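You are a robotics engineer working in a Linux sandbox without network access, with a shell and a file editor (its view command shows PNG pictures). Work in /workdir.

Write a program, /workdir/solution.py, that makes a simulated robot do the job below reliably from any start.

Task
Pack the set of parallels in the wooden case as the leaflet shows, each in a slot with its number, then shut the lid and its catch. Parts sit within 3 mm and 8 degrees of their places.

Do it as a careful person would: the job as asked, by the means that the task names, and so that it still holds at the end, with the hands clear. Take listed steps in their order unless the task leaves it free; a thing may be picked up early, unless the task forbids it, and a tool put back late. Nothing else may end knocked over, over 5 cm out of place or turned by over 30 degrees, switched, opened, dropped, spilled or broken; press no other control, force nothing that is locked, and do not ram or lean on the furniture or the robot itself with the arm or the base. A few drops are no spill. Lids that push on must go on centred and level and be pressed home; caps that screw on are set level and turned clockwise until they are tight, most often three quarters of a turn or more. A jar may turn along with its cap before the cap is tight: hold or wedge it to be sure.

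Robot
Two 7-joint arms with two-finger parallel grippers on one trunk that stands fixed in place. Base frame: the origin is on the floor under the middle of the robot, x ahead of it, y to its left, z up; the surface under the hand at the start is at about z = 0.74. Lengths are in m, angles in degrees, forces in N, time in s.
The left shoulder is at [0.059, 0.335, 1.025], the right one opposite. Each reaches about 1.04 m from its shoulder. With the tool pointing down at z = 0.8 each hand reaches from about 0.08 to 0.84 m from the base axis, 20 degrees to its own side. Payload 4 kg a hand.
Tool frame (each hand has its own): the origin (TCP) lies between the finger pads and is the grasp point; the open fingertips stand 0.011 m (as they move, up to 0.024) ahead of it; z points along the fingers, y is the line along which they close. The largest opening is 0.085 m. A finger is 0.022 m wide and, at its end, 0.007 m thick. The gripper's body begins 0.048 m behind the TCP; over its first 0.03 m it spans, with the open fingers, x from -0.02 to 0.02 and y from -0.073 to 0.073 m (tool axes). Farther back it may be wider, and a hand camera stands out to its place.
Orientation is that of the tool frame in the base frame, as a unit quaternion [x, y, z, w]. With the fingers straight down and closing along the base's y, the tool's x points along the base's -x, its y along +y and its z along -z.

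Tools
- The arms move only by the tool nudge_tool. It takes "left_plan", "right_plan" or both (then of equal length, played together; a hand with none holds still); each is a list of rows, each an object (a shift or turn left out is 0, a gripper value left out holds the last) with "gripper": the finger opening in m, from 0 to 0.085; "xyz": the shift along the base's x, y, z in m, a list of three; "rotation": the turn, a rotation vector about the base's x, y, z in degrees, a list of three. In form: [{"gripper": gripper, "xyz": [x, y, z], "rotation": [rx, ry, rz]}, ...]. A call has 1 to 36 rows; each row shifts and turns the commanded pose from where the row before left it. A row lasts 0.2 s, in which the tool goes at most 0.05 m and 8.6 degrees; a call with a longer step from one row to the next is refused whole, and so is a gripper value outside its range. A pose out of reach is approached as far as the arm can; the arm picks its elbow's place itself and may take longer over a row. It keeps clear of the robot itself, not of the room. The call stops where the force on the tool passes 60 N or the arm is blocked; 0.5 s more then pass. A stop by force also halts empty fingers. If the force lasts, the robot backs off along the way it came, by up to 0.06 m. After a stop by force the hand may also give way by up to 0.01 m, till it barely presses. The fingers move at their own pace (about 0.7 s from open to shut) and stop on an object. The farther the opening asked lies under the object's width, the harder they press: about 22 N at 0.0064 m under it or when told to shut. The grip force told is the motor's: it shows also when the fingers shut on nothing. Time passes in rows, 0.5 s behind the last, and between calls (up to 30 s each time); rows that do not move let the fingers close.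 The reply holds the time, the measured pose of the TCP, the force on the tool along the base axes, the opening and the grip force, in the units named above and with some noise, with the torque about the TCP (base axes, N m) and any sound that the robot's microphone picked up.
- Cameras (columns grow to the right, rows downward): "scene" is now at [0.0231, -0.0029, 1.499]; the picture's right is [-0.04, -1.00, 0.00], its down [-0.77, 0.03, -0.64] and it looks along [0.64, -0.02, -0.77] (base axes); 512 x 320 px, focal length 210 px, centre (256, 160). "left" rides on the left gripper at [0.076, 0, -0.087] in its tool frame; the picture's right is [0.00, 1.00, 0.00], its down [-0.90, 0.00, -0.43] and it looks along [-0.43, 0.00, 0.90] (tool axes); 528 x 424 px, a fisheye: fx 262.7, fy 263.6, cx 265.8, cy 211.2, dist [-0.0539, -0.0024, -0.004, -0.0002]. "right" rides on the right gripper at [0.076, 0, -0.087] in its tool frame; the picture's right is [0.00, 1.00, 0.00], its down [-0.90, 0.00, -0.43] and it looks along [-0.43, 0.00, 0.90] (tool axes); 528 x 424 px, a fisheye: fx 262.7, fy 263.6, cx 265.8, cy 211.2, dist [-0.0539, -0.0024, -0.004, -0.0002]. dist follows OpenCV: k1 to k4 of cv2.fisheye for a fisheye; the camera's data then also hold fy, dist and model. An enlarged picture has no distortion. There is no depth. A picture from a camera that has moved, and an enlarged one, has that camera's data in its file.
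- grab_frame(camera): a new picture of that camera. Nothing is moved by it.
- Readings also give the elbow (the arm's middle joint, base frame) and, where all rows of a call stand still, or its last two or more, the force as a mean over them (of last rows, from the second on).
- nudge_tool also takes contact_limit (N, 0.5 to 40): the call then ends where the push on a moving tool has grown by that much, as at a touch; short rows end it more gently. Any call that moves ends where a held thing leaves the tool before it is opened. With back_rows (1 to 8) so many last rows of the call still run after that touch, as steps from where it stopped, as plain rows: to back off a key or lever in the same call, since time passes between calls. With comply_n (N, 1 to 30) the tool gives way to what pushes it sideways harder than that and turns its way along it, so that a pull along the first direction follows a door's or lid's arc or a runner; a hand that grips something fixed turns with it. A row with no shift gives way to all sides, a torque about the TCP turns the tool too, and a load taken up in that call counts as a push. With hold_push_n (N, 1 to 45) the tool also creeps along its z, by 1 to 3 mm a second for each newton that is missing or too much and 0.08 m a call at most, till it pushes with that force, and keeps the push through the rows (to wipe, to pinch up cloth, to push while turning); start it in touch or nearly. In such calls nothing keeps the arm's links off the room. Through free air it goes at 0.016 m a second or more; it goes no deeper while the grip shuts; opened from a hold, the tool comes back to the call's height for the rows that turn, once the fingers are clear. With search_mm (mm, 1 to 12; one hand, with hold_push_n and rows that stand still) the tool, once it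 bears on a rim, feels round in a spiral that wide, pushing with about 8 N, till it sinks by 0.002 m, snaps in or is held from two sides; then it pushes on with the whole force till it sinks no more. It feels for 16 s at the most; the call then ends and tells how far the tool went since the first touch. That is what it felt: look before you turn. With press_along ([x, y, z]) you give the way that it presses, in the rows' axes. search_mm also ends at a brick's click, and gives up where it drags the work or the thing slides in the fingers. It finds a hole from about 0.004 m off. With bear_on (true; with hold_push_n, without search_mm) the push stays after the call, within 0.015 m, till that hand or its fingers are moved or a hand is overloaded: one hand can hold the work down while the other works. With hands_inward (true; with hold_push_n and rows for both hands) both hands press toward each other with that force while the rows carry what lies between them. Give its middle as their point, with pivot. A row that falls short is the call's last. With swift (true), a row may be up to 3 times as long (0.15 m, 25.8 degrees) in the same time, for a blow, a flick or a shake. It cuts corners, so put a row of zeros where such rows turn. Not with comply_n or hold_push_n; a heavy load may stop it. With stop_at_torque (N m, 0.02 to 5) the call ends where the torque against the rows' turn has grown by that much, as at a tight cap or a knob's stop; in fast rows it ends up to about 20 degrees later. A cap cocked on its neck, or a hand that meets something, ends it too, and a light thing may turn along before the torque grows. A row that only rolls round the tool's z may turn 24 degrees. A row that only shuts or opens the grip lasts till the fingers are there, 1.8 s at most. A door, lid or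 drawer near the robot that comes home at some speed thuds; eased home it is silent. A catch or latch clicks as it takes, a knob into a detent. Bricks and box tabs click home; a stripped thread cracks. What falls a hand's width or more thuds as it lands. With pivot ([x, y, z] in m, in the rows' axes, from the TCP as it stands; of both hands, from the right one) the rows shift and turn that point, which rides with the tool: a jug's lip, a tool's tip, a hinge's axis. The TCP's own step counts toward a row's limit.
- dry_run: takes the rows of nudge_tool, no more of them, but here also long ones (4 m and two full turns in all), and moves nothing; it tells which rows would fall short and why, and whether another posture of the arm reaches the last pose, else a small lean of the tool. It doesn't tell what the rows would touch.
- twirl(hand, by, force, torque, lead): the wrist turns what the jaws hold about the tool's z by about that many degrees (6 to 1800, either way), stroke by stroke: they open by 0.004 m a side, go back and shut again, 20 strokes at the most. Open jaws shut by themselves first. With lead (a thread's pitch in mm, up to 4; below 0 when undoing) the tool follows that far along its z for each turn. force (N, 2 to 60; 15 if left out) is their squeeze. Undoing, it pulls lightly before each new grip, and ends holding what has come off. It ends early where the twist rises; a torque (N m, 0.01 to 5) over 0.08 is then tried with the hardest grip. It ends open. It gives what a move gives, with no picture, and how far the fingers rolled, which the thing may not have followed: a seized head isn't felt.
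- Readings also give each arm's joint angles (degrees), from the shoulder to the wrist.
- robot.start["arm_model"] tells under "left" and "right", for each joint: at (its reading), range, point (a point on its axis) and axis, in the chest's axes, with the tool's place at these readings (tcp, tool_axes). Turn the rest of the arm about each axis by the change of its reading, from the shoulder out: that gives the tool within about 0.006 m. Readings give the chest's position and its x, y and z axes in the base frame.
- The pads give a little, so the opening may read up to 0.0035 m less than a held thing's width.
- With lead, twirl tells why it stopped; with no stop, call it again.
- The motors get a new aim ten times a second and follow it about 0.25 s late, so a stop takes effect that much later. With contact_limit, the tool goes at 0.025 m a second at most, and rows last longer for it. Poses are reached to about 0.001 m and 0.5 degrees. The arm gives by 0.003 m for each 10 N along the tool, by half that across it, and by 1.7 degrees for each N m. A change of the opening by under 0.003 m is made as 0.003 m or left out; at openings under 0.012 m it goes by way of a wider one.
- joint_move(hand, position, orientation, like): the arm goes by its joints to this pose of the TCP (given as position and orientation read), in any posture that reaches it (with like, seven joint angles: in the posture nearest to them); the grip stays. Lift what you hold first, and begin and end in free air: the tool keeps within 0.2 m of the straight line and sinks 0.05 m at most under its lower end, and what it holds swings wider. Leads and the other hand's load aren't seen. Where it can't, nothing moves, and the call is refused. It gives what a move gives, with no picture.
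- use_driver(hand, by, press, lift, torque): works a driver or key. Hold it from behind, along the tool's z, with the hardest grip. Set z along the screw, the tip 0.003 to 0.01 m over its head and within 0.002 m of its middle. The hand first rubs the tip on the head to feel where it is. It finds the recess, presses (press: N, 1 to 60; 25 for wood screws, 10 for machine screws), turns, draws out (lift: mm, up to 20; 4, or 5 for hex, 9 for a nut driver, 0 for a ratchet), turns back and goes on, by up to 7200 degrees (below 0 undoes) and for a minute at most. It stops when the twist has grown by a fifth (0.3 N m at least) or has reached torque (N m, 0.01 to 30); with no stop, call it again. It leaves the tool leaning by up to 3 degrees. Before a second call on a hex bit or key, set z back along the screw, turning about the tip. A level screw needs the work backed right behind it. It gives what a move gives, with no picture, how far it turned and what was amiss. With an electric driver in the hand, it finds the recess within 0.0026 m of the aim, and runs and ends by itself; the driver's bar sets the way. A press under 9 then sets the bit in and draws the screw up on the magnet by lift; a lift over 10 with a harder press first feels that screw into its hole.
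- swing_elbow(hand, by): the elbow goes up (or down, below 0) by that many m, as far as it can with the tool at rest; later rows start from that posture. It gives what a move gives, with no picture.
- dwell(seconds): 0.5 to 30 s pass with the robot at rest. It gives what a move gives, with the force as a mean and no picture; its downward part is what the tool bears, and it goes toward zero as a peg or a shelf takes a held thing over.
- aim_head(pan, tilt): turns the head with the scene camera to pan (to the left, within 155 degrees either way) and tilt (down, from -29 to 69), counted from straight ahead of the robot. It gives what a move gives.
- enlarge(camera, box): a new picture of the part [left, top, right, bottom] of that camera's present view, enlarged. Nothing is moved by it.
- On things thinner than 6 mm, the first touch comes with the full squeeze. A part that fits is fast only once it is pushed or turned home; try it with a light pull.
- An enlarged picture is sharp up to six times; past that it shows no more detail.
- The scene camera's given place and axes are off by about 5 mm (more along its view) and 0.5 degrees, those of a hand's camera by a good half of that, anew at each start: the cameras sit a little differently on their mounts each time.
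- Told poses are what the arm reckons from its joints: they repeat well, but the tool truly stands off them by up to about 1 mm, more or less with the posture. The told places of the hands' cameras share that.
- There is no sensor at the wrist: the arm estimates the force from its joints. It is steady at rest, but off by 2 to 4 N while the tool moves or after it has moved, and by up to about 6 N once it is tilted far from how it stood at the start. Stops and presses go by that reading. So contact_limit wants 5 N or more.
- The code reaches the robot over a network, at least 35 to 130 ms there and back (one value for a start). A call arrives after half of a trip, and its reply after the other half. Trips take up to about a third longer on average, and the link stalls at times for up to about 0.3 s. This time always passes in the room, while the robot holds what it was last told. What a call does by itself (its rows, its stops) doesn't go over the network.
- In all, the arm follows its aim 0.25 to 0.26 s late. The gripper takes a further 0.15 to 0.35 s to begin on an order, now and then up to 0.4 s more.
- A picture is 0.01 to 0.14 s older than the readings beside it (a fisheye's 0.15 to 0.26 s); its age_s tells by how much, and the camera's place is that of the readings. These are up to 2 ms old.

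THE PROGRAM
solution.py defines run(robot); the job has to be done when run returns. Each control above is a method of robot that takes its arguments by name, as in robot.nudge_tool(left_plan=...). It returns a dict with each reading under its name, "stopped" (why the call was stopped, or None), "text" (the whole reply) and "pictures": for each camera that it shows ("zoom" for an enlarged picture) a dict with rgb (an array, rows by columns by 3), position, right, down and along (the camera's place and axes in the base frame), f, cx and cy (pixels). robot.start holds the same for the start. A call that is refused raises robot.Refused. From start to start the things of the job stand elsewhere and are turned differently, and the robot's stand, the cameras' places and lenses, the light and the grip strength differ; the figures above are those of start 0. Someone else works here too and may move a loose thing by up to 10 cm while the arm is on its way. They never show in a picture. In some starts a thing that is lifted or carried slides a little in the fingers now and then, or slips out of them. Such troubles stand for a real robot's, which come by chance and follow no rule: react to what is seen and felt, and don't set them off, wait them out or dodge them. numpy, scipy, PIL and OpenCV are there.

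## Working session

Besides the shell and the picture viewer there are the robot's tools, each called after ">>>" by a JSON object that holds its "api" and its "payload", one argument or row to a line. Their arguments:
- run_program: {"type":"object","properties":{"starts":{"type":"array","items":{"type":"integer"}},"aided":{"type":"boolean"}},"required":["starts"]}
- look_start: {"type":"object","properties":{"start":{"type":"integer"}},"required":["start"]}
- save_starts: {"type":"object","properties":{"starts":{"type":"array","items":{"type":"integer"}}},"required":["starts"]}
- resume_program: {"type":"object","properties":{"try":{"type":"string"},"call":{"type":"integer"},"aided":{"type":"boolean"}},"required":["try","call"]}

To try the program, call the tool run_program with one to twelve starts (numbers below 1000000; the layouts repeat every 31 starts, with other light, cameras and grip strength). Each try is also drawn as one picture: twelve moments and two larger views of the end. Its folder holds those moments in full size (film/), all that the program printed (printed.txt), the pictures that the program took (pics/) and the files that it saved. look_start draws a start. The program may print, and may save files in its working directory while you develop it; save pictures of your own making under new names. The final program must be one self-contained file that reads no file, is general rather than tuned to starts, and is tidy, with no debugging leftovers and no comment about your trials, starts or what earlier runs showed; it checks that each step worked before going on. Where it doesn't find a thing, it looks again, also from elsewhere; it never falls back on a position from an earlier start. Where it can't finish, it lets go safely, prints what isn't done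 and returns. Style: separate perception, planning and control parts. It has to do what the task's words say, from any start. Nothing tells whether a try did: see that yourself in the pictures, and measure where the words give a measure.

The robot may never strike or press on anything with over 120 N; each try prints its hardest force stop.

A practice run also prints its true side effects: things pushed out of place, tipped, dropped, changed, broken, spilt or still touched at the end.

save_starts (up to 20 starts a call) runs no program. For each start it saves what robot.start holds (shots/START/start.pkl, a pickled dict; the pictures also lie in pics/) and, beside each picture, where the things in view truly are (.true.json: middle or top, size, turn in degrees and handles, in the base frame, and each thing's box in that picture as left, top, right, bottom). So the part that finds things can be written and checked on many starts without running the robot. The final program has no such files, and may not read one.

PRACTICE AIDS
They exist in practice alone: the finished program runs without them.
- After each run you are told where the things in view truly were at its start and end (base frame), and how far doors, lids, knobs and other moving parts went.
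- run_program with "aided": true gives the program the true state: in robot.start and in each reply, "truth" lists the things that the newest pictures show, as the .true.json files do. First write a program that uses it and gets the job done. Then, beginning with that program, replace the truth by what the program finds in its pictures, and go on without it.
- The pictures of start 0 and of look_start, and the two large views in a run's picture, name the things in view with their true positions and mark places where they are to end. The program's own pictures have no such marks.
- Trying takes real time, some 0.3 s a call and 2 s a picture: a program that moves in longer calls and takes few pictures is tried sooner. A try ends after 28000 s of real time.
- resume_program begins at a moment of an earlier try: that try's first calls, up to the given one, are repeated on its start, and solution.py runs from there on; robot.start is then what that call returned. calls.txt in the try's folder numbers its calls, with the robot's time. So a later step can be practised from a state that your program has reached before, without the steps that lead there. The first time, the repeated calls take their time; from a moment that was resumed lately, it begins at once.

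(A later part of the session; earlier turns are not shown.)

>>> {"api": "run_program", "payload": {
  "starts": [62,82,91,92,104,121,118,106,123,128,142,151]
}}

```text
start 62: the program ran to its end; ended at 1087 s after 507 calls; force stops 0; side effects: none; picture: runs/031_start62/film.png
truly, at the start (base frame, m): wooden case middle [0.636, 0.026, 0.754], turned -177.0 degrees; steel parallel middle [0.536, 0.295, 0.76], turned -90.0 degrees; steel parallel middle [0.568, 0.295, 0.756], turned -90.0 degrees; steel parallel middle [0.6, 0.295, 0.766], turned -90.0 degrees; steel parallel middle [0.632, 0.295, 0.758], turned -90.0 degrees; steel parallel middle [0.664, 0.295, 0.764], turned -90.0 degrees; steel parallel middle [0.696, 0.295, 0.77], turned -90.0 degrees; steel parallel middle [0.728, 0.295, 0.762], turned -90.0 degrees; steel parallel middle [0.76, 0.295, 0.768], turned -90.0 degrees; steel parallel middle [0.536, -0.245, 0.758], turned -90.0 degrees; steel parallel middle [0.568, -0.245, 0.762], turned -90.0 degrees; steel parallel middle [0.6, -0.245, 0.756], turned -90.0 degrees; steel parallel middle [0.632, -0.245, 0.768], turned -90.0 degrees; steel parallel middle [0.664, -0.245, 0.76], turned -90.0 degrees; steel parallel middle [0.696, -0.245, 0.766], turned -90.0 degrees; steel parallel middle [0.728, -0.245, 0.77], turned -90.0 degrees
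truly, at the end (base frame, m): wooden case middle [0.637, 0.026, 0.754], turned -177.0 degrees; steel parallel middle [0.71, 0.06, 0.773], turned 3.0 degrees; steel parallel middle [0.708, 0.104, 0.769], turned 3.0 degrees; steel parallel middle [0.565, -0.013, 0.779], turned 3.0 degrees; steel parallel middle [0.709, 0.082, 0.771], turned 3.0 degrees; steel parallel middle [0.564, 0.009, 0.777], turned 3.0 degrees; steel parallel middle [0.715, -0.05, 0.783], turned 3.0 degrees; steel parallel middle [0.711, 0.038, 0.775], turned 3.0 degrees; steel parallel middle [0.713, -0.028, 0.781], turned 3.0 degrees; oil phial middle [0.64, -0.029, 0.782], turned 150.0 degrees; deburring stone middle [0.636, 0.052, 0.77], turned 3.0 degrees; light module middle [0.563, -0.5, 0.761], turned -90.0 degrees; light module middle [0.563, -0.59, 0.761], turned -90.0 degrees; light module middle [0.658, -0.5, 0.761], turned -90.0 degrees; terminal housing middle [0.563, -0.68, 0.761], turned -90.0 degrees; light module middle [0.658, -0.59, 0.761], turned -90.0 degrees
Trouble: the oilstone had to be pushed.
Trouble: the 46 mm parallel does not sit right in its place.
Trouble: the 46 mm parallel does not sit right in its place.
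Trouble: the 34 mm parallel slipped out of the fingers.
Trouble: the 18 mm parallel slipped out of the fingers.
Trouble: the 18 mm parallel slipped out of the fingers.
Trouble: the 18 mm parallel slipped out of the fingers.
Trouble: the 18 mm parallel could not be packed.

start 82: the program ran to its end; ended at 1082 s after 502 calls; force stops 0; side effects: none; picture: runs/031_start82/film.png
truly, at the start (base frame, m): wooden case middle [0.68, 0.027, 0.754], turned 178.0 degrees; steel parallel middle [0.486, 0.245, 0.76], turned -90.0 degrees; steel parallel middle [0.518, 0.245, 0.756], turned -90.0 degrees; steel parallel middle [0.55, 0.245, 0.766], turned -90.0 degrees; steel parallel middle [0.582, 0.245, 0.758], turned -90.0 degrees; steel parallel middle [0.614, 0.245, 0.764], turned -90.0 degrees; steel parallel middle [0.646, 0.245, 0.77], turned -90.0 degrees; steel parallel middle [0.678, 0.245, 0.762], turned -90.0 degrees; steel parallel middle [0.71, 0.245, 0.768], turned -90.0 degrees; steel parallel middle [0.486, -0.295, 0.758], turned -90.0 degrees; steel parallel middle [0.518, -0.295, 0.762], turned -90.0 degrees; steel parallel middle [0.55, -0.295, 0.756], turned -90.0 degrees; steel parallel middle [0.582, -0.295, 0.768], turned -90.0 degrees; steel parallel middle [0.614, -0.295, 0.76], turned -90.0 degrees; steel parallel middle [0.646, -0.295, 0.766], turned -90.0 degrees; steel parallel middle [0.678, -0.295, 0.77], turned -90.0 degrees
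truly, at the end (base frame, m): wooden case middle [0.681, 0.027, 0.754], turned 178.0 degrees; steel parallel middle [0.755, 0.055, 0.773], turned -2.0 degrees; steel parallel middle [0.758, 0.098, 0.769], turned -2.0 degrees; steel parallel middle [0.606, -0.006, 0.779], turned -2.0 degrees; steel parallel middle [0.756, 0.077, 0.771], turned -2.0 degrees; steel parallel middle [0.607, 0.016, 0.777], turned -2.0 degrees; steel parallel middle [0.605, -0.05, 0.783], turned -2.0 degrees; steel parallel middle [0.754, 0.033, 0.775], turned -2.0 degrees; steel parallel middle [0.605, -0.028, 0.781], turned -2.0 degrees; steel parallel middle [0.609, 0.082, 0.771], turned 178.0 degrees; steel parallel middle [0.608, 0.038, 0.775], turned 178.0 degrees; steel parallel middle [0.61, 0.104, 0.769], turned 178.0 degrees; steel parallel middle [0.753, -0.033, 0.781], turned 178.0 degrees; steel parallel middle [0.609, 0.06, 0.773], turned 178.0 degrees; steel parallel middle [0.755, 0.011, 0.777], turned 178.0 degrees; oil phial middle [0.679, -0.028, 0.782], turned -89.0 degrees
Trouble: the 42 mm parallel slipped out of the fingers.
Trouble: the 34 mm parallel slipped out of the fingers.
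Trouble: the 34 mm parallel slipped out of the fingers.
Trouble: the 18 mm parallel slipped out of the fingers.
Trouble: the 18 mm parallel slipped out of the fingers.

start 91: the program ran to its end; ended at 810 s after 406 calls; force stops 0; side effects: none; picture: runs/031_start91/film.png
truly, at the start (base frame, m): wooden case middle [0.667, -0.006, 0.754], turned 126.0 degrees; steel parallel middle [0.486, 0.295, 0.76], turned -90.0 degrees; steel parallel middle [0.518, 0.295, 0.756], turned -90.0 degrees; steel parallel middle [0.55, 0.295, 0.766], turned -90.0 degrees; steel parallel middle [0.582, 0.295, 0.758], turned -90.0 degrees; steel parallel middle [0.614, 0.295, 0.764], turned -90.0 degrees; steel parallel middle [0.646, 0.295, 0.77], turned -90.0 degrees; steel parallel middle [0.678, 0.295, 0.762], turned -90.0 degrees; steel parallel middle [0.71, 0.295, 0.768], turned -90.0 degrees; steel parallel middle [0.486, -0.245, 0.758], turned -90.0 degrees; steel parallel middle [0.518, -0.245, 0.762], turned -90.0 degrees; steel parallel middle [0.55, -0.245, 0.756], turned -90.0 degrees; steel parallel middle [0.582, -0.245, 0.768], turned -90.0 degrees; steel parallel middle [0.614, -0.245, 0.76], turned -90.0 degrees; steel parallel middle [0.646, -0.245, 0.766], turned -90.0 degrees; steel parallel middle [0.678, -0.245, 0.77], turned -90.0 degrees
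truly, at the end (base frame, m): wooden case middle [0.578, 0.021, 0.754], turned 130.0 degrees; steel parallel middle [0.554, 0.097, 0.773], turned -50.0 degrees; steel parallel middle [0.683, 0.012, 0.769], turned -50.0 degrees; steel parallel middle [0.503, 0.054, 0.779], turned -50.0 degrees; steel parallel middle [0.666, -0.002, 0.771], turned -50.0 degrees; steel parallel middle [0.52, 0.069, 0.777], turned -50.0 degrees; steel parallel middle [0.565, -0.087, 0.783], turned -50.0 degrees; steel parallel middle [0.537, 0.083, 0.775], turned -50.0 degrees; steel parallel middle [0.486, 0.04, 0.781], turned -50.0 degrees; steel parallel middle [0.582, -0.073, 0.781], turned -50.0 degrees; steel parallel middle [0.649, -0.016, 0.773], turned 130.0 degrees; steel parallel middle [0.599, -0.059, 0.779], turned 130.0 degrees; steel parallel middle [0.469, 0.027, 0.783], turned -50.0 degrees; steel parallel middle [0.616, -0.045, 0.777], turned 130.0 degrees; oil phial middle [0.537, -0.014, 0.782], turned -72.0 degrees; deburring stone middle [0.596, 0.037, 0.77], turned 130.0 degrees

start 92: the program ran to its end; ended at 774 s after 408 calls; force stops 0; side effects: none; picture: runs/031_start92/film.png
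truly, at the start (base frame, m): wooden case middle [0.663, -0.046, 0.754], turned 81.0 degrees; steel parallel middle [0.536, 0.245, 0.76], turned -90.0 degrees; steel parallel middle [0.568, 0.245, 0.756], turned -90.0 degrees; steel parallel middle [0.6, 0.245, 0.766], turned -90.0 degrees; steel parallel middle [0.632, 0.245, 0.758], turned -90.0 degrees; steel parallel middle [0.664, 0.245, 0.764], turned -90.0 degrees; steel parallel middle [0.696, 0.245, 0.77], turned -90.0 degrees; steel parallel middle [0.728, 0.245, 0.762], turned -90.0 degrees; steel parallel middle [0.76, 0.245, 0.768], turned -90.0 degrees; steel parallel middle [0.536, -0.295, 0.758], turned -90.0 degrees; steel parallel middle [0.568, -0.295, 0.762], turned -90.0 degrees; steel parallel middle [0.6, -0.295, 0.756], turned -90.0 degrees; steel parallel middle [0.632, -0.295, 0.768], turned -90.0 degrees; steel parallel middle [0.664, -0.295, 0.76], turned -90.0 degrees; steel parallel middle [0.696, -0.295, 0.766], turned -90.0 degrees; steel parallel middle [0.728, -0.295, 0.77], turned -90.0 degrees
truly, at the end (base frame, m): wooden case middle [0.621, -0.047, 0.754], turned 80.0 degrees; steel parallel middle [0.664, 0.02, 0.773], turned -100.0 degrees; steel parallel middle [0.708, 0.012, 0.769], turned -100.0 degrees; steel parallel middle [0.599, 0.032, 0.779], turned -100.0 degrees; steel parallel middle [0.686, 0.016, 0.771], turned -100.0 degrees; steel parallel middle [0.621, 0.027, 0.777], turned -100.0 degrees; steel parallel middle [0.53, -0.107, 0.783], turned -100.0 degrees; steel parallel middle [0.643, 0.023, 0.775], turned -100.0 degrees; steel parallel middle [0.578, 0.036, 0.781], turned -100.0 degrees; steel parallel middle [0.66, -0.128, 0.771], turned -100.0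 degrees; steel parallel middle [0.617, -0.121, 0.775], turned -100.0 degrees; steel parallel middle [0.681, -0.132, 0.769], turned -100.0 degrees; steel parallel middle [0.552, -0.109, 0.781], turned -100.0 degrees; steel parallel middle [0.638, -0.125, 0.773], turned -100.0 degrees; steel parallel middle [0.573, -0.113, 0.779], turned -100.0 degrees; steel parallel middle [0.556, 0.041, 0.783], turned -100.0 degrees

start 104: the program ran to its end; ended at 870 s after 401 calls; force stops 0; side effects: none; picture: runs/031_start104/film.png
truly, at the start (base frame, m): wooden case middle [0.616, 0.033, 0.754], turned 170.0 degrees; steel parallel middle [0.486, 0.345, 0.76], turned -90.0 degrees; steel parallel middle [0.518, 0.345, 0.756], turned -90.0 degrees; steel parallel middle [0.55, 0.345, 0.766], turned -90.0 degrees; steel parallel middle [0.582, 0.345, 0.758], turned -90.0 degrees; steel parallel middle [0.614, 0.345, 0.764], turned -90.0 degrees; steel parallel middle [0.646, 0.345, 0.77], turned -90.0 degrees; steel parallel middle [0.678, 0.345, 0.762], turned -90.0 degrees; steel parallel middle [0.71, 0.345, 0.768], turned -90.0 degrees; steel parallel middle [0.486, -0.195, 0.758], turned -90.0 degrees; steel parallel middle [0.518, -0.195, 0.762], turned -90.0 degrees; steel parallel middle [0.55, -0.195, 0.756], turned -90.0 degrees; steel parallel middle [0.582, -0.195, 0.768], turned -90.0 degrees; steel parallel middle [0.614, -0.195, 0.76], turned -90.0 degrees; steel parallel middle [0.646, -0.195, 0.766], turned -90.0 degrees; steel parallel middle [0.678, -0.195, 0.77], turned -90.0 degrees
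truly, at the end (base frame, m): wooden case middle [0.617, 0.033, 0.754], turned 170.0 degrees; steel parallel middle [0.694, 0.051, 0.773], turned 170.0 degrees; steel parallel middle [0.703, 0.094, 0.769], turned 171.0 degrees; steel parallel middle [0.538, 0.01, 0.779], turned 170.0 degrees; steel parallel middle [0.699, 0.072, 0.771], turned 170.0 degrees; steel parallel middle [0.542, 0.032, 0.777], turned 170.0 degrees; steel parallel middle [0.677, -0.058, 0.783], turned 170.0 degrees; steel parallel middle [0.692, 0.029, 0.775], turned 170.0 degrees; steel parallel middle [0.535, -0.012, 0.781], turned 170.0 degrees; oil phial middle [0.608, -0.022, 0.782], turned 139.0 degrees; deburring stone middle [0.621, 0.057, 0.77], turned -10.0 degrees; light module middle [0.513, -0.45, 0.761], turned -90.0 degrees; light module middle [0.513, -0.54, 0.761], turned -90.0 degrees; terminal housing middle [0.513, -0.63, 0.761], turned -90.0 degrees; light module middle [0.608, -0.45, 0.761], turned -90.0 degrees; light module middle [0.608, -0.54, 0.761], turned -90.0 degrees

start 121: the program ran to its end; ended at 852 s after 399 calls; force stops 0; side effects: none; picture: runs/031_start121/film.png
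truly, at the start (base frame, m): wooden case middle [0.577, -0.047, 0.754], turned -8.0 degrees; steel parallel middle [0.486, 0.195, 0.76], turned -90.0 degrees; steel parallel middle [0.518, 0.195, 0.756], turned -90.0 degrees; steel parallel middle [0.55, 0.195, 0.766], turned -90.0 degrees; steel parallel middle [0.582, 0.195, 0.758], turned -90.0 degrees; steel parallel middle [0.614, 0.195, 0.764], turned -90.0 degrees; steel parallel middle [0.646, 0.195, 0.77], turned -90.0 degrees; steel parallel middle [0.678, 0.195, 0.762], turned -90.0 degrees; steel parallel middle [0.71, 0.195, 0.768], turned -90.0 degrees; steel parallel middle [0.486, -0.345, 0.758], turned -90.0 degrees; steel parallel middle [0.518, -0.345, 0.762], turned -90.0 degrees; steel parallel middle [0.55, -0.345, 0.756], turned -90.0 degrees; steel parallel middle [0.582, -0.345, 0.768], turned -90.0 degrees; steel parallel middle [0.614, -0.345, 0.76], turned -90.0 degrees; steel parallel middle [0.646, -0.345, 0.766], turned -90.0 degrees; steel parallel middle [0.678, -0.345, 0.77], turned -90.0 degrees
truly, at the end (base frame, m): wooden case middle [0.577, -0.047, 0.754], turned -8.0 degrees; steel parallel middle [0.495, -0.111, 0.769], turned 172.0 degrees; steel parallel middle [0.509, -0.002, 0.779], turned 172.0 degrees; steel parallel middle [0.497, -0.089, 0.771], turned 172.0 degrees; steel parallel middle [0.506, -0.024, 0.777], turned 172.0 degrees; steel parallel middle [0.515, 0.041, 0.783], turned 172.0 degrees; steel parallel middle [0.503, -0.046, 0.775], turned 172.0 degrees; steel parallel middle [0.512, 0.02, 0.781], turned 172.0 degrees; steel parallel middle [0.644, -0.109, 0.771], turned -8.0 degrees; steel parallel middle [0.65, -0.066, 0.775], turned -8.0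 degrees; steel parallel middle [0.641, -0.131, 0.769], turned -8.0 degrees; steel parallel middle [0.657, 0.0, 0.781], turned -8.0 degrees; steel parallel middle [0.647, -0.087, 0.773], turned -8.0 degrees; steel parallel middle [0.656, -0.022, 0.779], turned -8.0 degrees; steel parallel middle [0.662, 0.022, 0.783], turned -8.0 degrees; steel parallel middle [0.653, -0.044, 0.777], turned -8.0 degrees

start 118: the program ran to its end; ended at 869 s after 416 calls; force stops 0; side effects: none; picture: runs/031_start118/film.png
truly, at the start (base frame, m): wooden case middle [0.778, -0.002, 0.754], turned 127.0 degrees; steel parallel middle [0.486, 0.295, 0.76], turned -90.0 degrees; steel parallel middle [0.518, 0.295, 0.756], turned -90.0 degrees; steel parallel middle [0.55, 0.295, 0.766], turned -90.0 degrees; steel parallel middle [0.582, 0.295, 0.758], turned -90.0 degrees; steel parallel middle [0.614, 0.295, 0.764], turned -90.0 degrees; steel parallel middle [0.646, 0.295, 0.77], turned -90.0 degrees; steel parallel middle [0.678, 0.295, 0.762], turned -90.0 degrees; steel parallel middle [0.71, 0.295, 0.768], turned -90.0 degrees; steel parallel middle [0.486, -0.245, 0.758], turned -90.0 degrees; steel parallel middle [0.518, -0.245, 0.762], turned -90.0 degrees; steel parallel middle [0.55, -0.245, 0.756], turned -90.0 degrees; steel parallel middle [0.582, -0.245, 0.768], turned -90.0 degrees; steel parallel middle [0.614, -0.245, 0.76], turned -90.0 degrees; steel parallel middle [0.646, -0.245, 0.766], turned -90.0 degrees; steel parallel middle [0.678, -0.245, 0.77], turned -90.0 degrees
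truly, at the end (base frame, m): wooden case middle [0.59, 0.021, 0.754], turned 131.0 degrees; steel parallel middle [0.565, 0.096, 0.773], turned -49.0 degrees; steel parallel middle [0.696, 0.014, 0.769], turned -49.0 degrees; steel parallel middle [0.515, 0.052, 0.779], turned -49.0 degrees; steel parallel middle [0.679, -0.001, 0.771], turned -49.0 degrees; steel parallel middle [0.532, 0.067, 0.777], turned -49.0 degrees; steel parallel middle [0.482, 0.023, 0.783], turned -49.0 degrees; steel parallel middle [0.548, 0.081, 0.775], turned -49.0 degrees; steel parallel middle [0.499, 0.038, 0.781], turned -49.0 degrees; steel parallel middle [0.645, -0.029, 0.775], turned 131.0 degrees; steel parallel middle [0.598, 0.125, 0.769], turned 131.0 degrees; steel parallel middle [0.597, -0.073, 0.781], turned -49.0 degrees; steel parallel middle [0.663, -0.015, 0.773], turned -49.0 degrees; oil phial middle [0.551, -0.015, 0.782], turned 121.0 degrees; deburring stone middle [0.609, 0.037, 0.77], turned 131.0 degrees; light module middle [0.513, -0.5, 0.761], turned -90.0 degrees
Trouble: the 34 mm parallel is not where it was.

start 106: the program ran to its end; ended at 1071 s after 505 calls; force stops 0; side effects: none; picture: runs/031_start106/film.png
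truly, at the start (base frame, m): wooden case middle [0.664, 0.036, 0.754], turned 176.0 degrees; steel parallel middle [0.486, 0.295, 0.76], turned -90.0 degrees; steel parallel middle [0.518, 0.295, 0.756], turned -90.0 degrees; steel parallel middle [0.55, 0.295, 0.766], turned -90.0 degrees; steel parallel middle [0.582, 0.295, 0.758], turned -90.0 degrees; steel parallel middle [0.614, 0.295, 0.764], turned -90.0 degrees; steel parallel middle [0.646, 0.295, 0.77], turned -90.0 degrees; steel parallel middle [0.678, 0.295, 0.762], turned -90.0 degrees; steel parallel middle [0.71, 0.295, 0.768], turned -90.0 degrees; steel parallel middle [0.486, -0.245, 0.758], turned -90.0 degrees; steel parallel middle [0.518, -0.245, 0.762], turned -90.0 degrees; steel parallel middle [0.55, -0.245, 0.756], turned -90.0 degrees; steel parallel middle [0.582, -0.245, 0.768], turned -90.0 degrees; steel parallel middle [0.614, -0.245, 0.76], turned -90.0 degrees; steel parallel middle [0.646, -0.245, 0.766], turned -90.0 degrees; steel parallel middle [0.678, -0.245, 0.77], turned -90.0 degrees
truly, at the end (base frame, m): wooden case middle [0.665, 0.036, 0.754], turned 176.0 degrees; steel parallel middle [0.741, 0.062, 0.773], turned -4.0 degrees; steel parallel middle [0.744, 0.106, 0.769], turned -4.0 degrees; steel parallel middle [0.589, 0.006, 0.779], turned -4.0 degrees; steel parallel middle [0.743, 0.083, 0.771], turned -4.0 degrees; steel parallel middle [0.737, 0.018, 0.777], turned -4.0 degrees; steel parallel middle [0.734, -0.048, 0.783], turned -4.0 degrees; steel parallel middle [0.738, 0.04, 0.775], turned -4.0 degrees; steel parallel middle [0.735, -0.026, 0.781], turned -4.0 degrees; steel parallel middle [0.595, 0.093, 0.771], turned 176.0 degrees; oil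 phial middle [0.662, -0.018, 0.782], turned -100.0 degrees; deburring stone middle [0.667, 0.061, 0.77], turned 176.0 degrees; light module middle [0.513, -0.5, 0.761], turned -90.0 degrees; light module middle [0.513, -0.59, 0.761], turned -90.0 degrees; light module middle [0.608, -0.5, 0.761], turned -90.0 degrees; light module middle [0.608, -0.59, 0.761], turned -90.0 degrees
Trouble: the oilstone is not where it was.
Trouble: the 46 mm parallel does not sit right in its place.
Trouble: the 46 mm parallel does not sit right in its place.
Trouble: the 42 mm parallel does not sit right in its place.
Trouble: the 26 mm parallel slipped out of the fingers.

start 123: the program ran to its end; ended at 822 s after 423 calls; force stops 0; side effects: none; picture: runs/031_start123/film.png
truly, at the start (base frame, m): wooden case middle [0.663, -0.046, 0.754], turned 81.0 degrees; steel parallel middle [0.536, 0.245, 0.76], turned -90.0 degrees; steel parallel middle [0.568, 0.245, 0.756], turned -90.0 degrees; steel parallel middle [0.6, 0.245, 0.766], turned -90.0 degrees; steel parallel middle [0.632, 0.245, 0.758], turned -90.0 degrees; steel parallel middle [0.664, 0.245, 0.764], turned -90.0 degrees; steel parallel middle [0.696, 0.245, 0.77], turned -90.0 degrees; steel parallel middle [0.728, 0.245, 0.762], turned -90.0 degrees; steel parallel middle [0.76, 0.245, 0.768], turned -90.0 degrees; steel parallel middle [0.536, -0.295, 0.758], turned -90.0 degrees; steel parallel middle [0.568, -0.295, 0.762], turned -90.0 degrees; steel parallel middle [0.6, -0.295, 0.756], turned -90.0 degrees; steel parallel middle [0.632, -0.295, 0.768], turned -90.0 degrees; steel parallel middle [0.664, -0.295, 0.76], turned -90.0 degrees; steel parallel middle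 [0.696, -0.295, 0.766], turned -90.0 degrees; steel parallel middle [0.728, -0.295, 0.77], turned -90.0 degrees
truly, at the end (base frame, m): wooden case middle [0.622, -0.047, 0.754], turned 79.0 degrees; steel parallel middle [0.665, 0.019, 0.773], turned -101.0 degrees; steel parallel middle [0.708, 0.011, 0.769], turned -101.0 degrees; steel parallel middle [0.6, 0.032, 0.779], turned -101.0 degrees; steel parallel middle [0.687, 0.015, 0.771], turned -101.0 degrees; steel parallel middle [0.622, 0.027, 0.777], turned -101.0 degrees; steel parallel middle [0.53, -0.106, 0.783], turned -101.0 degrees; steel parallel middle [0.643, 0.023, 0.775], turned -101.0 degrees; steel parallel middle [0.579, 0.035, 0.781], turned -101.0 degrees; steel parallel middle [0.66, -0.129, 0.771], turned -101.0 degrees; steel parallel middle [0.616, -0.121, 0.775], turned -101.0 degrees; steel parallel middle [0.681, -0.133, 0.769], turned -101.0 degrees; steel parallel middle [0.552, -0.109, 0.781], turned -101.0 degrees; steel parallel middle [0.638, -0.125, 0.773], turned -101.0 degrees; steel parallel middle [0.573, -0.113, 0.779], turned -101.0 degrees; steel parallel middle [0.557, 0.041, 0.783], turned -101.0 degrees
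Trouble: the 42 mm parallel slipped out of the fingers.

start 128: the program ran to its end; ended at 848 s after 419 calls; force stops 0; side effects: none; picture: runs/031_start128/film.png
truly, at the start (base frame, m): wooden case middle [0.733, -0.042, 0.754], turned 87.0 degrees; steel parallel middle [0.486, 0.245, 0.76], turned -90.0 degrees; steel parallel middle [0.518, 0.245, 0.756], turned -90.0 degrees; steel parallel middle [0.55, 0.245, 0.766], turned -90.0 degrees; steel parallel middle [0.582, 0.245, 0.758], turned -90.0 degrees; steel parallel middle [0.614, 0.245, 0.764], turned -90.0 degrees; steel parallel middle [0.646, 0.245, 0.77], turned -90.0 degrees; steel parallel middle [0.678, 0.245, 0.762], turned -90.0 degrees; steel parallel middle [0.71, 0.245, 0.768], turned -90.0 degrees; steel parallel middle [0.486, -0.295, 0.758], turned -90.0 degrees; steel parallel middle [0.518, -0.295, 0.762], turned -90.0 degrees; steel parallel middle [0.55, -0.295, 0.756], turned -90.0 degrees; steel parallel middle [0.582, -0.295, 0.768], turned -90.0 degrees; steel parallel middle [0.614, -0.295, 0.76], turned -90.0 degrees; steel parallel middle [0.646, -0.295, 0.766], turned -90.0 degrees; steel parallel middle [0.678, -0.295, 0.77], turned -90.0 degrees
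truly, at the end (base frame, m): wooden case middle [0.618, -0.066, 0.754], turned 84.0 degrees; steel parallel middle [0.656, 0.004, 0.773], turned -96.0 degrees; steel parallel middle [0.7, 0.001, 0.769], turned -96.0 degrees; steel parallel middle [0.59, 0.01, 0.779], turned -96.0 degrees; steel parallel middle [0.678, 0.001, 0.771], turned -96.0 degrees; steel parallel middle [0.612, 0.008, 0.777], turned -96.0 degrees; steel parallel middle [0.531, -0.132, 0.783], turned -96.0 degrees; steel parallel middle [0.634, 0.006, 0.775], turned -96.0 degrees; steel parallel middle [0.568, 0.013, 0.781], turned -96.0 degrees; steel parallel middle [0.663, -0.144, 0.771], turned 84.0 degrees; steel parallel middle [0.619, -0.14, 0.775], turned -96.0 degrees; steel parallel middle [0.684, -0.146, 0.769], turned -96.0 degrees; steel parallel middle [0.553, -0.133, 0.781], turned -96.0 degrees; steel parallel middle [0.641, -0.142, 0.773], turned -96.0 degrees; steel parallel middle [0.575, -0.135, 0.779], turned -96.0 degrees; steel parallel middle [0.546, 0.016, 0.783], turned -96.0 degrees
Trouble: the oilstone slipped out of the fingers.

start 142: the program ran to its end; ended at 865 s after 413 calls; force stops 0; side effects: none; picture: runs/031_start142/film.png
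truly, at the start (base frame, m): wooden case middle [0.638, -0.013, 0.754], turned 179.0 degrees; steel parallel middle [0.486, 0.245, 0.76], turned -90.0 degrees; steel parallel middle [0.518, 0.245, 0.756], turned -90.0 degrees; steel parallel middle [0.55, 0.245, 0.766], turned -90.0 degrees; steel parallel middle [0.582, 0.245, 0.758], turned -90.0 degrees; steel parallel middle [0.614, 0.245, 0.764], turned -90.0 degrees; steel parallel middle [0.646, 0.245, 0.77], turned -90.0 degrees; steel parallel middle [0.678, 0.245, 0.762], turned -90.0 degrees; steel parallel middle [0.71, 0.245, 0.768], turned -90.0 degrees; steel parallel middle [0.486, -0.295, 0.758], turned -90.0 degrees; steel parallel middle [0.518, -0.295, 0.762], turned -90.0 degrees; steel parallel middle [0.55, -0.295, 0.756], turned -90.0 degrees; steel parallel middle [0.582, -0.295, 0.768], turned -90.0 degrees; steel parallel middle [0.614, -0.295, 0.76], turned -90.0 degrees; steel parallel middle [0.646, -0.295, 0.766], turned -90.0 degrees; steel parallel middle [0.678, -0.295, 0.77], turned -90.0 degrees
truly, at the end (base frame, m): wooden case middle [0.638, -0.013, 0.754], turned 179.0 degrees; steel parallel middle [0.713, 0.017, 0.773], turned -1.0 degrees; steel parallel middle [0.714, 0.061, 0.769], turned -1.0 degrees; steel parallel middle [0.563, -0.047, 0.779], turned -1.0 degrees; steel parallel middle [0.714, 0.039, 0.771], turned -1.0 degrees; steel parallel middle [0.565, -0.025, 0.777], turned -1.0 degrees; steel parallel middle [0.564, -0.091, 0.783], turned -1.0 degrees; steel parallel middle [0.565, -0.003, 0.775], turned -1.0 degrees; steel parallel middle [0.564, -0.069, 0.781], turned -1.0 degrees; oil phial middle [0.638, -0.068, 0.782], turned 119.0 degrees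; deburring stone middle [0.639, 0.013, 0.77], turned -2.0 degrees; light module middle [0.513, -0.55, 0.761], turned -90.0 degrees; light module middle [0.513, -0.64, 0.761], turned -90.0 degrees; light module middle [0.608, -0.55, 0.761], turned -90.0 degrees; guide bar middle [0.603, 0.559, 0.746], turned 0.0 degrees; light module middle [0.608, -0.64, 0.761], turned -90.0 degrees
Trouble: the 38 mm parallel slipped out of the fingers.

start 151: the program ran to its end; ended at 996 s after 441 calls; force stops 0; side effects: none; picture: runs/031_start151/film.png
truly, at the start (base frame, m): wooden case middle [0.653, 0.096, 0.754], turned 160.0 degrees; steel parallel middle [0.486, 0.345, 0.76], turned -90.0 degrees; steel parallel middle [0.518, 0.345, 0.756], turned -90.0 degrees; steel parallel middle [0.55, 0.345, 0.766], turned -90.0 degrees; steel parallel middle [0.582, 0.345, 0.758], turned -90.0 degrees; steel parallel middle [0.614, 0.345, 0.764], turned -90.0 degrees; steel parallel middle [0.646, 0.345, 0.77], turned -90.0 degrees; steel parallel middle [0.678, 0.345, 0.762], turned -90.0 degrees; steel parallel middle [0.71, 0.345, 0.768], turned -90.0 degrees; steel parallel middle [0.486, -0.195, 0.758], turned -90.0 degrees; steel parallel middle [0.518, -0.195, 0.762], turned -90.0 degrees; steel parallel middle [0.55, -0.195, 0.756], turned -90.0 degrees; steel parallel middle [0.582, -0.195, 0.768], turned -90.0 degrees; steel parallel middle [0.614, -0.195, 0.76], turned -90.0 degrees; steel parallel middle [0.646, -0.195, 0.766], turned -90.0 degrees; steel parallel middle [0.678, -0.195, 0.77], turned -90.0 degrees
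truly, at the end (base frame, m): wooden case middle [0.653, 0.096, 0.754], turned 160.0 degrees; steel parallel middle [0.734, 0.099, 0.773], turned 160.0 degrees; steel parallel middle [0.61, 0.191, 0.769], turned 160.0 degrees; steel parallel middle [0.711, 0.037, 0.779], turned 160.0 degrees; steel parallel middle [0.602, 0.171, 0.771], turned 160.0 degrees; steel parallel middle [0.719, 0.058, 0.777], turned 160.0 degrees; steel parallel middle [0.696, -0.004, 0.783], turned 160.0 degrees; steel parallel middle [0.587, 0.129, 0.775], turned 160.0 degrees; steel parallel middle [0.704, 0.017, 0.781], turned 160.0 degrees; steel parallel middle [0.742, 0.12, 0.771], turned -20.0 degrees; steel parallel middle [0.725, 0.079, 0.775], turned -20.0 degrees; steel parallel middle [0.749, 0.14, 0.769], turned -20.0 degrees; steel parallel middle [0.565, 0.067, 0.781], turned 160.0 degrees; steel parallel middle [0.594, 0.15, 0.773], turned 160.0 degrees; steel parallel middle [0.572, 0.088, 0.779], turned -20.0 degrees; steel parallel middle [0.557, 0.047, 0.783], turned -20.0 degrees
Trouble: the 30 mm parallel slipped out of the fingers.
Trouble: the 30 mm parallel had to be pushed.
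```

```bash
cd /workdir; cat dev/chk.py; for d in runs/031_*; do echo "== $d"; grep "TROUBLE\|!!\|PUSH\|STOPPED\| catch\| lid \| shut\|CASE AGAIN" $d/log.txt | cut -c1-190; done
```

```text
# chk.py: stdin lines "name cx cy yaw  x y z  x y z ..." (mm) -> residuals of the plates in the case frame
import sys,numpy as np
from scipy.optimize import least_squares
for l in sys.stdin:
    w=l.split()
    if not w: continue
    v=np.array(w[1:],float); c=v[:3]; P=v[3:].reshape(-1,3); size=np.round((P[:,2]-760)*2)
    def res(x):
        a=np.radians(x[2]); q=(P[:,:2]-x[:2])@np.array([[np.cos(a),-np.sin(a)],[np.sin(a),np.cos(a)]])
        return q-np.c_[np.sign(q[:,0])*73.9,(size-32)/4*22+2.6]
    x=least_squares(lambda x:np.r_[(res(x)[size<36]).ravel(),(x-c)*[1,1,1]],c).x
    r=res(x); o=np.argsort(-size)
    print(w[0],(x-c).round(1),' '.join(f'{size[k]:.0f}:{r[k,0]:.1f},{r[k,1]:.1f}' for k in o if size[k]>36 or np.hypot(*r[k])>1.5))
== runs/031_start104
 851.6 v089   lid [-3.5, 0.1, -0.1, 0.1, -0.3, 0.0] [ 1.3 -7.4  4.4] 0.0258
 857.8 v090   shut [0.1, 0.4, 0.2, 0.0, 0.0, 0.0] 119 0.9747899159663865
 864.5 v090 !! left None ['heard: click'] False [ 18.   54.1   8.2  71.  -17.   55.6 -83.7]
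 864.5 v090   catch [5.0, 0.0, -1.2, -0.3, 0.5, 0.1] [2.3 6.4 2.3] 1
== runs/031_start106
 188.2 v026 TROUBLE the oilstone is not where it was
 310.4 v043 TROUBLE the 46 mm parallel does not sit right in its place
 384.4 v052 TROUBLE the 46 mm parallel does not sit right in its place
 470.1 v061 TROUBLE the 42 mm parallel does not sit right in its place
 817.9 v098 TROUBLE the 26 mm parallel slipped out of the fingers
1047.0 v122   lid [-4.0, -0.2, 1.0, 0.2, -0.4, -0.1] [-1.3 -6.3  1.9] 0.0261
1053.7 v123   shut [-0.3, -0.2, 0.2, 0.0, 0.0, -0.1] 120 0.9833333333333333
1064.1 v123 !! left None ['heard: click'] False [ 23.2  59.4  24.2  62.  -31.8  63.8 -81.8]
1064.1 v123   catch [5.0, -0.3, -0.4, -0.0, 0.5, -0.2] [0.2 5.3 2.2] 1
== runs/031_start118
 232.1 v028 CASE AGAIN [-1.6, -3.9, -0.0, 0.0, 0.0, 4.1]
 476.3 v058 TROUBLE the 34 mm parallel is not where it was
 849.2 v098   lid [-1.5, -0.7, 1.4, 0.4, -0.1, -0.1] [-5.4  1.7  1.1] 0.026
 855.4 v099   shut [0.7, 0.6, 0.2, 0.0, 0.0, 0.0] 113 0.9823008849557522
 862.1 v099 !! left None ['heard: click'] False [ 17.9  58.1   7.   62.7 -21.6  56.9 -45.3]
 862.1 v099   catch [4.8, 0.1, -1.9, -0.4, 0.3, -0.2] [6.  1.9 0. ] 1
== runs/031_start121
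 832.2 v089   lid [-2.1, 0.3, 0.7, -0.0, -0.4, 0.1] [ 0.4  4.6 -1.6] 0.0261
 838.5 v090   shut [-0.0, 0.7, 0.2, 0.0, 0.0, -0.1] 114 0.9736842105263158
 845.2 v090 !! right None ['heard: click'] False [ 23.3  45.6  14.6  92.1 -25.9  43.6 -92.1]
 845.2 v090   catch [4.8, -0.3, -1.1, -0.1, 0.4, 0.3] [-1.1 -5.4  1.5] 1
== runs/031_start123
 350.6 v041 !! right stopped in row 3 (right hand): the held thing left the tool; the commanded pose is now the measured one [] False [ 6.1 47.9  4.7 76.3 -4.  56.  89.7]
 352.1 v041 TROUBLE the 42 mm parallel slipped out of the fingers
 801.6 v097   lid [-3.1, 0.6, 1.1, -0.2, -0.3, 0.1] [-9.4 -1.6 -0.7] 0.026
 808.5 v098   shut [-0.1, -0.6, 0.2, 0.0, 0.0, -0.0] 120 0.9833333333333333
 815.7 v098 !! right None ['heard: click'] False [ 11.5  69.3  12.1  44.9 -45.4  69.9  -2.9]
 815.7 v098   catch [3.8, 0.5, -0.9, 0.0, 0.7, 0.3] [ 7.3  0.2 -4.2] 1
== runs/031_start128
 179.5 v022 !! right stopped in row 3 (right hand): the held thing left the tool; the commanded pose is now the measured one [] False [ 64.4  45.9  38.6 102.  -10.9  38.4 -78.8]
 181.3 v022 TROUBLE the oilstone slipped out of the fingers
 630.5 v077 CASE AGAIN [0.7, 0.3, 0.1, 0.0, 0.0, 0.1]
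 827.4 v098   lid [-4.1, -0.3, 1.1, 0.0, -0.8, -0.1] [-6.9  0.8  3.4] 0.0259
 834.0 v099   shut [0.0, 0.8, 0.1, 0.0, 0.0, 0.1] 120 0.9833333333333333
 841.1 v099 !! right None ['heard: click'] False [  3.2  71.7 -11.7  40.  -21.6  69.5  -7.4]
 841.1 v099   catch [5.1, -0.6, -1.5, 0.5, 0.8, 0.2] [10.4  2.4 -1.7] 1
== runs/031_start142
 400.6 v046 !! left stopped in row 3 (left hand): the held thing left the tool; the commanded pose is now the measured one [] False [ 18.5  40.7  14.2  94.1 -12.8  47.   91.6]
 401.9 v046 TROUBLE the 38 mm parallel slipped out of the fingers
 845.9 v094   lid [3.2, 0.7, 1.0, 0.3, 0.5, 0.1] [-1.5 -2.6  3. ] 0.026
 852.2 v095   shut [0.4, -0.9, 0.3, 0.0, 0.0, 0.0] 120 0.975
 858.9 v095 !! left None ['heard: click'] False [ 26.   56.1  17.2  67.8 -25.4  57.9  87.8]
 858.9 v095   catch [-4.5, -0.2, -1.1, 0.0, -0.6, -0.4] [-1.6  6.9  2.1] 1
== runs/031_start151
 542.3 v058 !! right stopped in row 31 (right hand): the held thing left the tool; the commanded pose is now the measured one [] False [ 11.   66.3   5.7  37.  -30.   59.6 -18. ]
 543.9 v058 TROUBLE the 30 mm parallel slipped out of the fingers
 623.5 v066 PUSH drag [  0. -50.   0.] tool z [ 0.24  0.24 -0.94] went [  3. -51.  -1.] [-1.3  0.2  7.4]
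 624.7 v066 TROUBLE the 30 mm parallel had to be pushed
 976.7 v099   lid [-3.2, -0.3, -0.0, -0.1, -0.6, 0.1] [-4.5 -1.7  1.6] 0.026
 983.6 v100   shut [-0.1, 0.8, 0.3, 0.0, 0.0, -0.0] 112 0.9642857142857143
 990.2 v100 !! left None ['heard: click'] False [  2.7  62.1 -12.8  54.    4.3  66.  -81.3]
 990.2 v100   catch [5.4, -0.1, -0.8, -0.1, 0.5, -0.5] [ 2.1  6.  -0.5] 1
== runs/031_start62
 170.8 v021 PUSH behind [  0. -67.   0.] tool z [ 0.45  0.46 -0.77] went [  1. -68.   2.] [0.1 1.  2.5]
 172.0 v021 TROUBLE the oilstone had to be pushed
 268.2 v034 TROUBLE the 46 mm parallel does not sit right in its place
 300.5 v039 TROUBLE the 46 mm parallel does not sit right in its place
 533.8 v064 !! left stopped in row 7 (left hand): the held thing left the tool; the commanded pose is now the measured one [] False [14.1 52.3  3.1 65.8 -3.  61.7 68.3]
 535.2 v064 TROUBLE the 34 mm parallel slipped out of the fingers
 855.9 v101 !! left stopped in row 3 (left hand): the held thing left the tool; the commanded pose is now the measured one [] False [  3.9  42.7  10.5  92.4 -23.2  48.6 109.9]
 857.3 v101 TROUBLE the 18 mm parallel slipped out of the fingers
 924.1 v110 !! right stopped in row 3 (right hand): the held thing left the tool; the commanded pose is now the measured one [] False [ -4.6  46.9 -12.9  84.   -0.8  49.4  86.1]
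 925.4 v110 TROUBLE the 18 mm parallel slipped out of the fingers
 963.6 v115 !! right stopped in row 3 (right hand): the held thing left the tool; the commanded pose is now the measured one [] False [ -5.1  46.8 -13.9  84.5   0.3  48.6  85.6]
 965.0 v115 TROUBLE the 18 mm parallel slipped out of the fingers
 981.5 v119 TROUBLE the 18 mm parallel could not be packed
1061.7 v123   lid [-1.6, -0.2, 1.5, 0.1, -0.5, 0.1] [-6.9 -1.2 -0.8] 0.0259
1069.7 v124   shut [0.8, 0.5, 0.2, 0.0, 0.0, 0.2] 120 0.975
1080.6 v124 !! left None ['heard: click'] False [11.5 53.2 -6.4 73.4 -2.3 51.3 73.5]
1080.6 v124   catch [-4.7, 0.2, -1.1, -0.0, -0.7, 0.3] [-0.8  6.1 -0.2] 1
== runs/031_start82
 296.8 v034 !! left stopped in row 3 (left hand): the held thing left the tool; the commanded pose is now the measured one [] False [  3.4  60.  -11.2  50.7  10.8  70.1  77. ]
 298.2 v034 TROUBLE the 42 mm parallel slipped out of the fingers
 487.2 v055 !! left stopped in row 3 (left hand): the held thing left the tool; the commanded pose is now the measured one [] False [-15.   50.1 -21.7  80.7  -4.5  51.6  93.1]
 488.5 v055 TROUBLE the 34 mm parallel slipped out of the fingers
 518.1 v060 !! left stopped in row 3 (left hand): the held thing left the tool; the commanded pose is now the measured one [] False [ 3.4 57.  -9.8 58.7  6.5 75.9 78.4]
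 519.5 v060 TROUBLE the 34 mm parallel slipped out of the fingers
 903.7 v102 !! right stopped in row 3 (right hand): the held thing left the tool; the commanded pose is now the measured one [] False [  3.   40.9   9.1  96.1 -22.4  46.3 110. ]
 904.9 v102 TROUBLE the 18 mm parallel slipped out of the fingers
 977.9 v109 !! left stopped in row 7 (left hand): the held thing left the tool; the commanded pose is now the measured one [] False [ 17.5  52.8  -9.4  67.3  10.3  58.4 -26.3]
 979.3 v109 TROUBLE the 18 mm parallel slipped out of the fingers
1062.6 v117   lid [-1.3, 0.1, 1.7, 0.1, -0.2, 0.1] [ 1.3 -6.2  1.1] 0.026
1068.6 v118   shut [-0.2, 1.0, 0.2, 0.0, 0.0, 0.0] 120 0.9833333333333333
1075.2 v118 !! left None ['heard: click'] False [ 27.5  63.   35.8  58.  -42.1  69.3 -80.5]
1075.2 v118   catch [5.0, 0.3, -1.3, 0.1, 0.5, -0.1] [-1.6  6.1  2.9] 1
== runs/031_start91
 215.7 v028 CASE AGAIN [-3.7, -2.9, 0.1, 0.0, 0.0, 3.8]
 786.9 v093   lid [3.4, 0.1, 0.2, 0.2, 0.4, 0.1] [-2.5 -3.8  0.4] 0.0259
 792.8 v094   shut [-0.9, 0.3, 0.1, 0.0, 0.0, 0.1] 115 0.9478260869565217
 803.3 v094 !! left None ['heard: click'] False [ 27.9  59.2  27.8  65.  -41.   62.  -33.4]
 803.3 v094   catch [3.9, 0.2, -0.4, 0.2, 0.5, 0.0] [3.8 4.1 0.8] 1
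== runs/031_start92
 754.2 v092   lid [-3.0, 0.0, 1.9, -0.1, -0.7, -0.1] [-4.9 -4.2  2. ] 0.0258
 760.8 v093   shut [-0.5, 0.7, 0.2, 0.0, 0.0, -0.1] 120 0.9666666666666667
 767.9 v093 !! right None ['heard: click'] False [  6.2  69.5  -4.6  44.3 -29.2  65.7  -8.3]
 767.9 v093   catch [4.9, -1.3, -0.8, 0.2, 0.7, -0.1] [12.2  1.7 -1.5] 1
```

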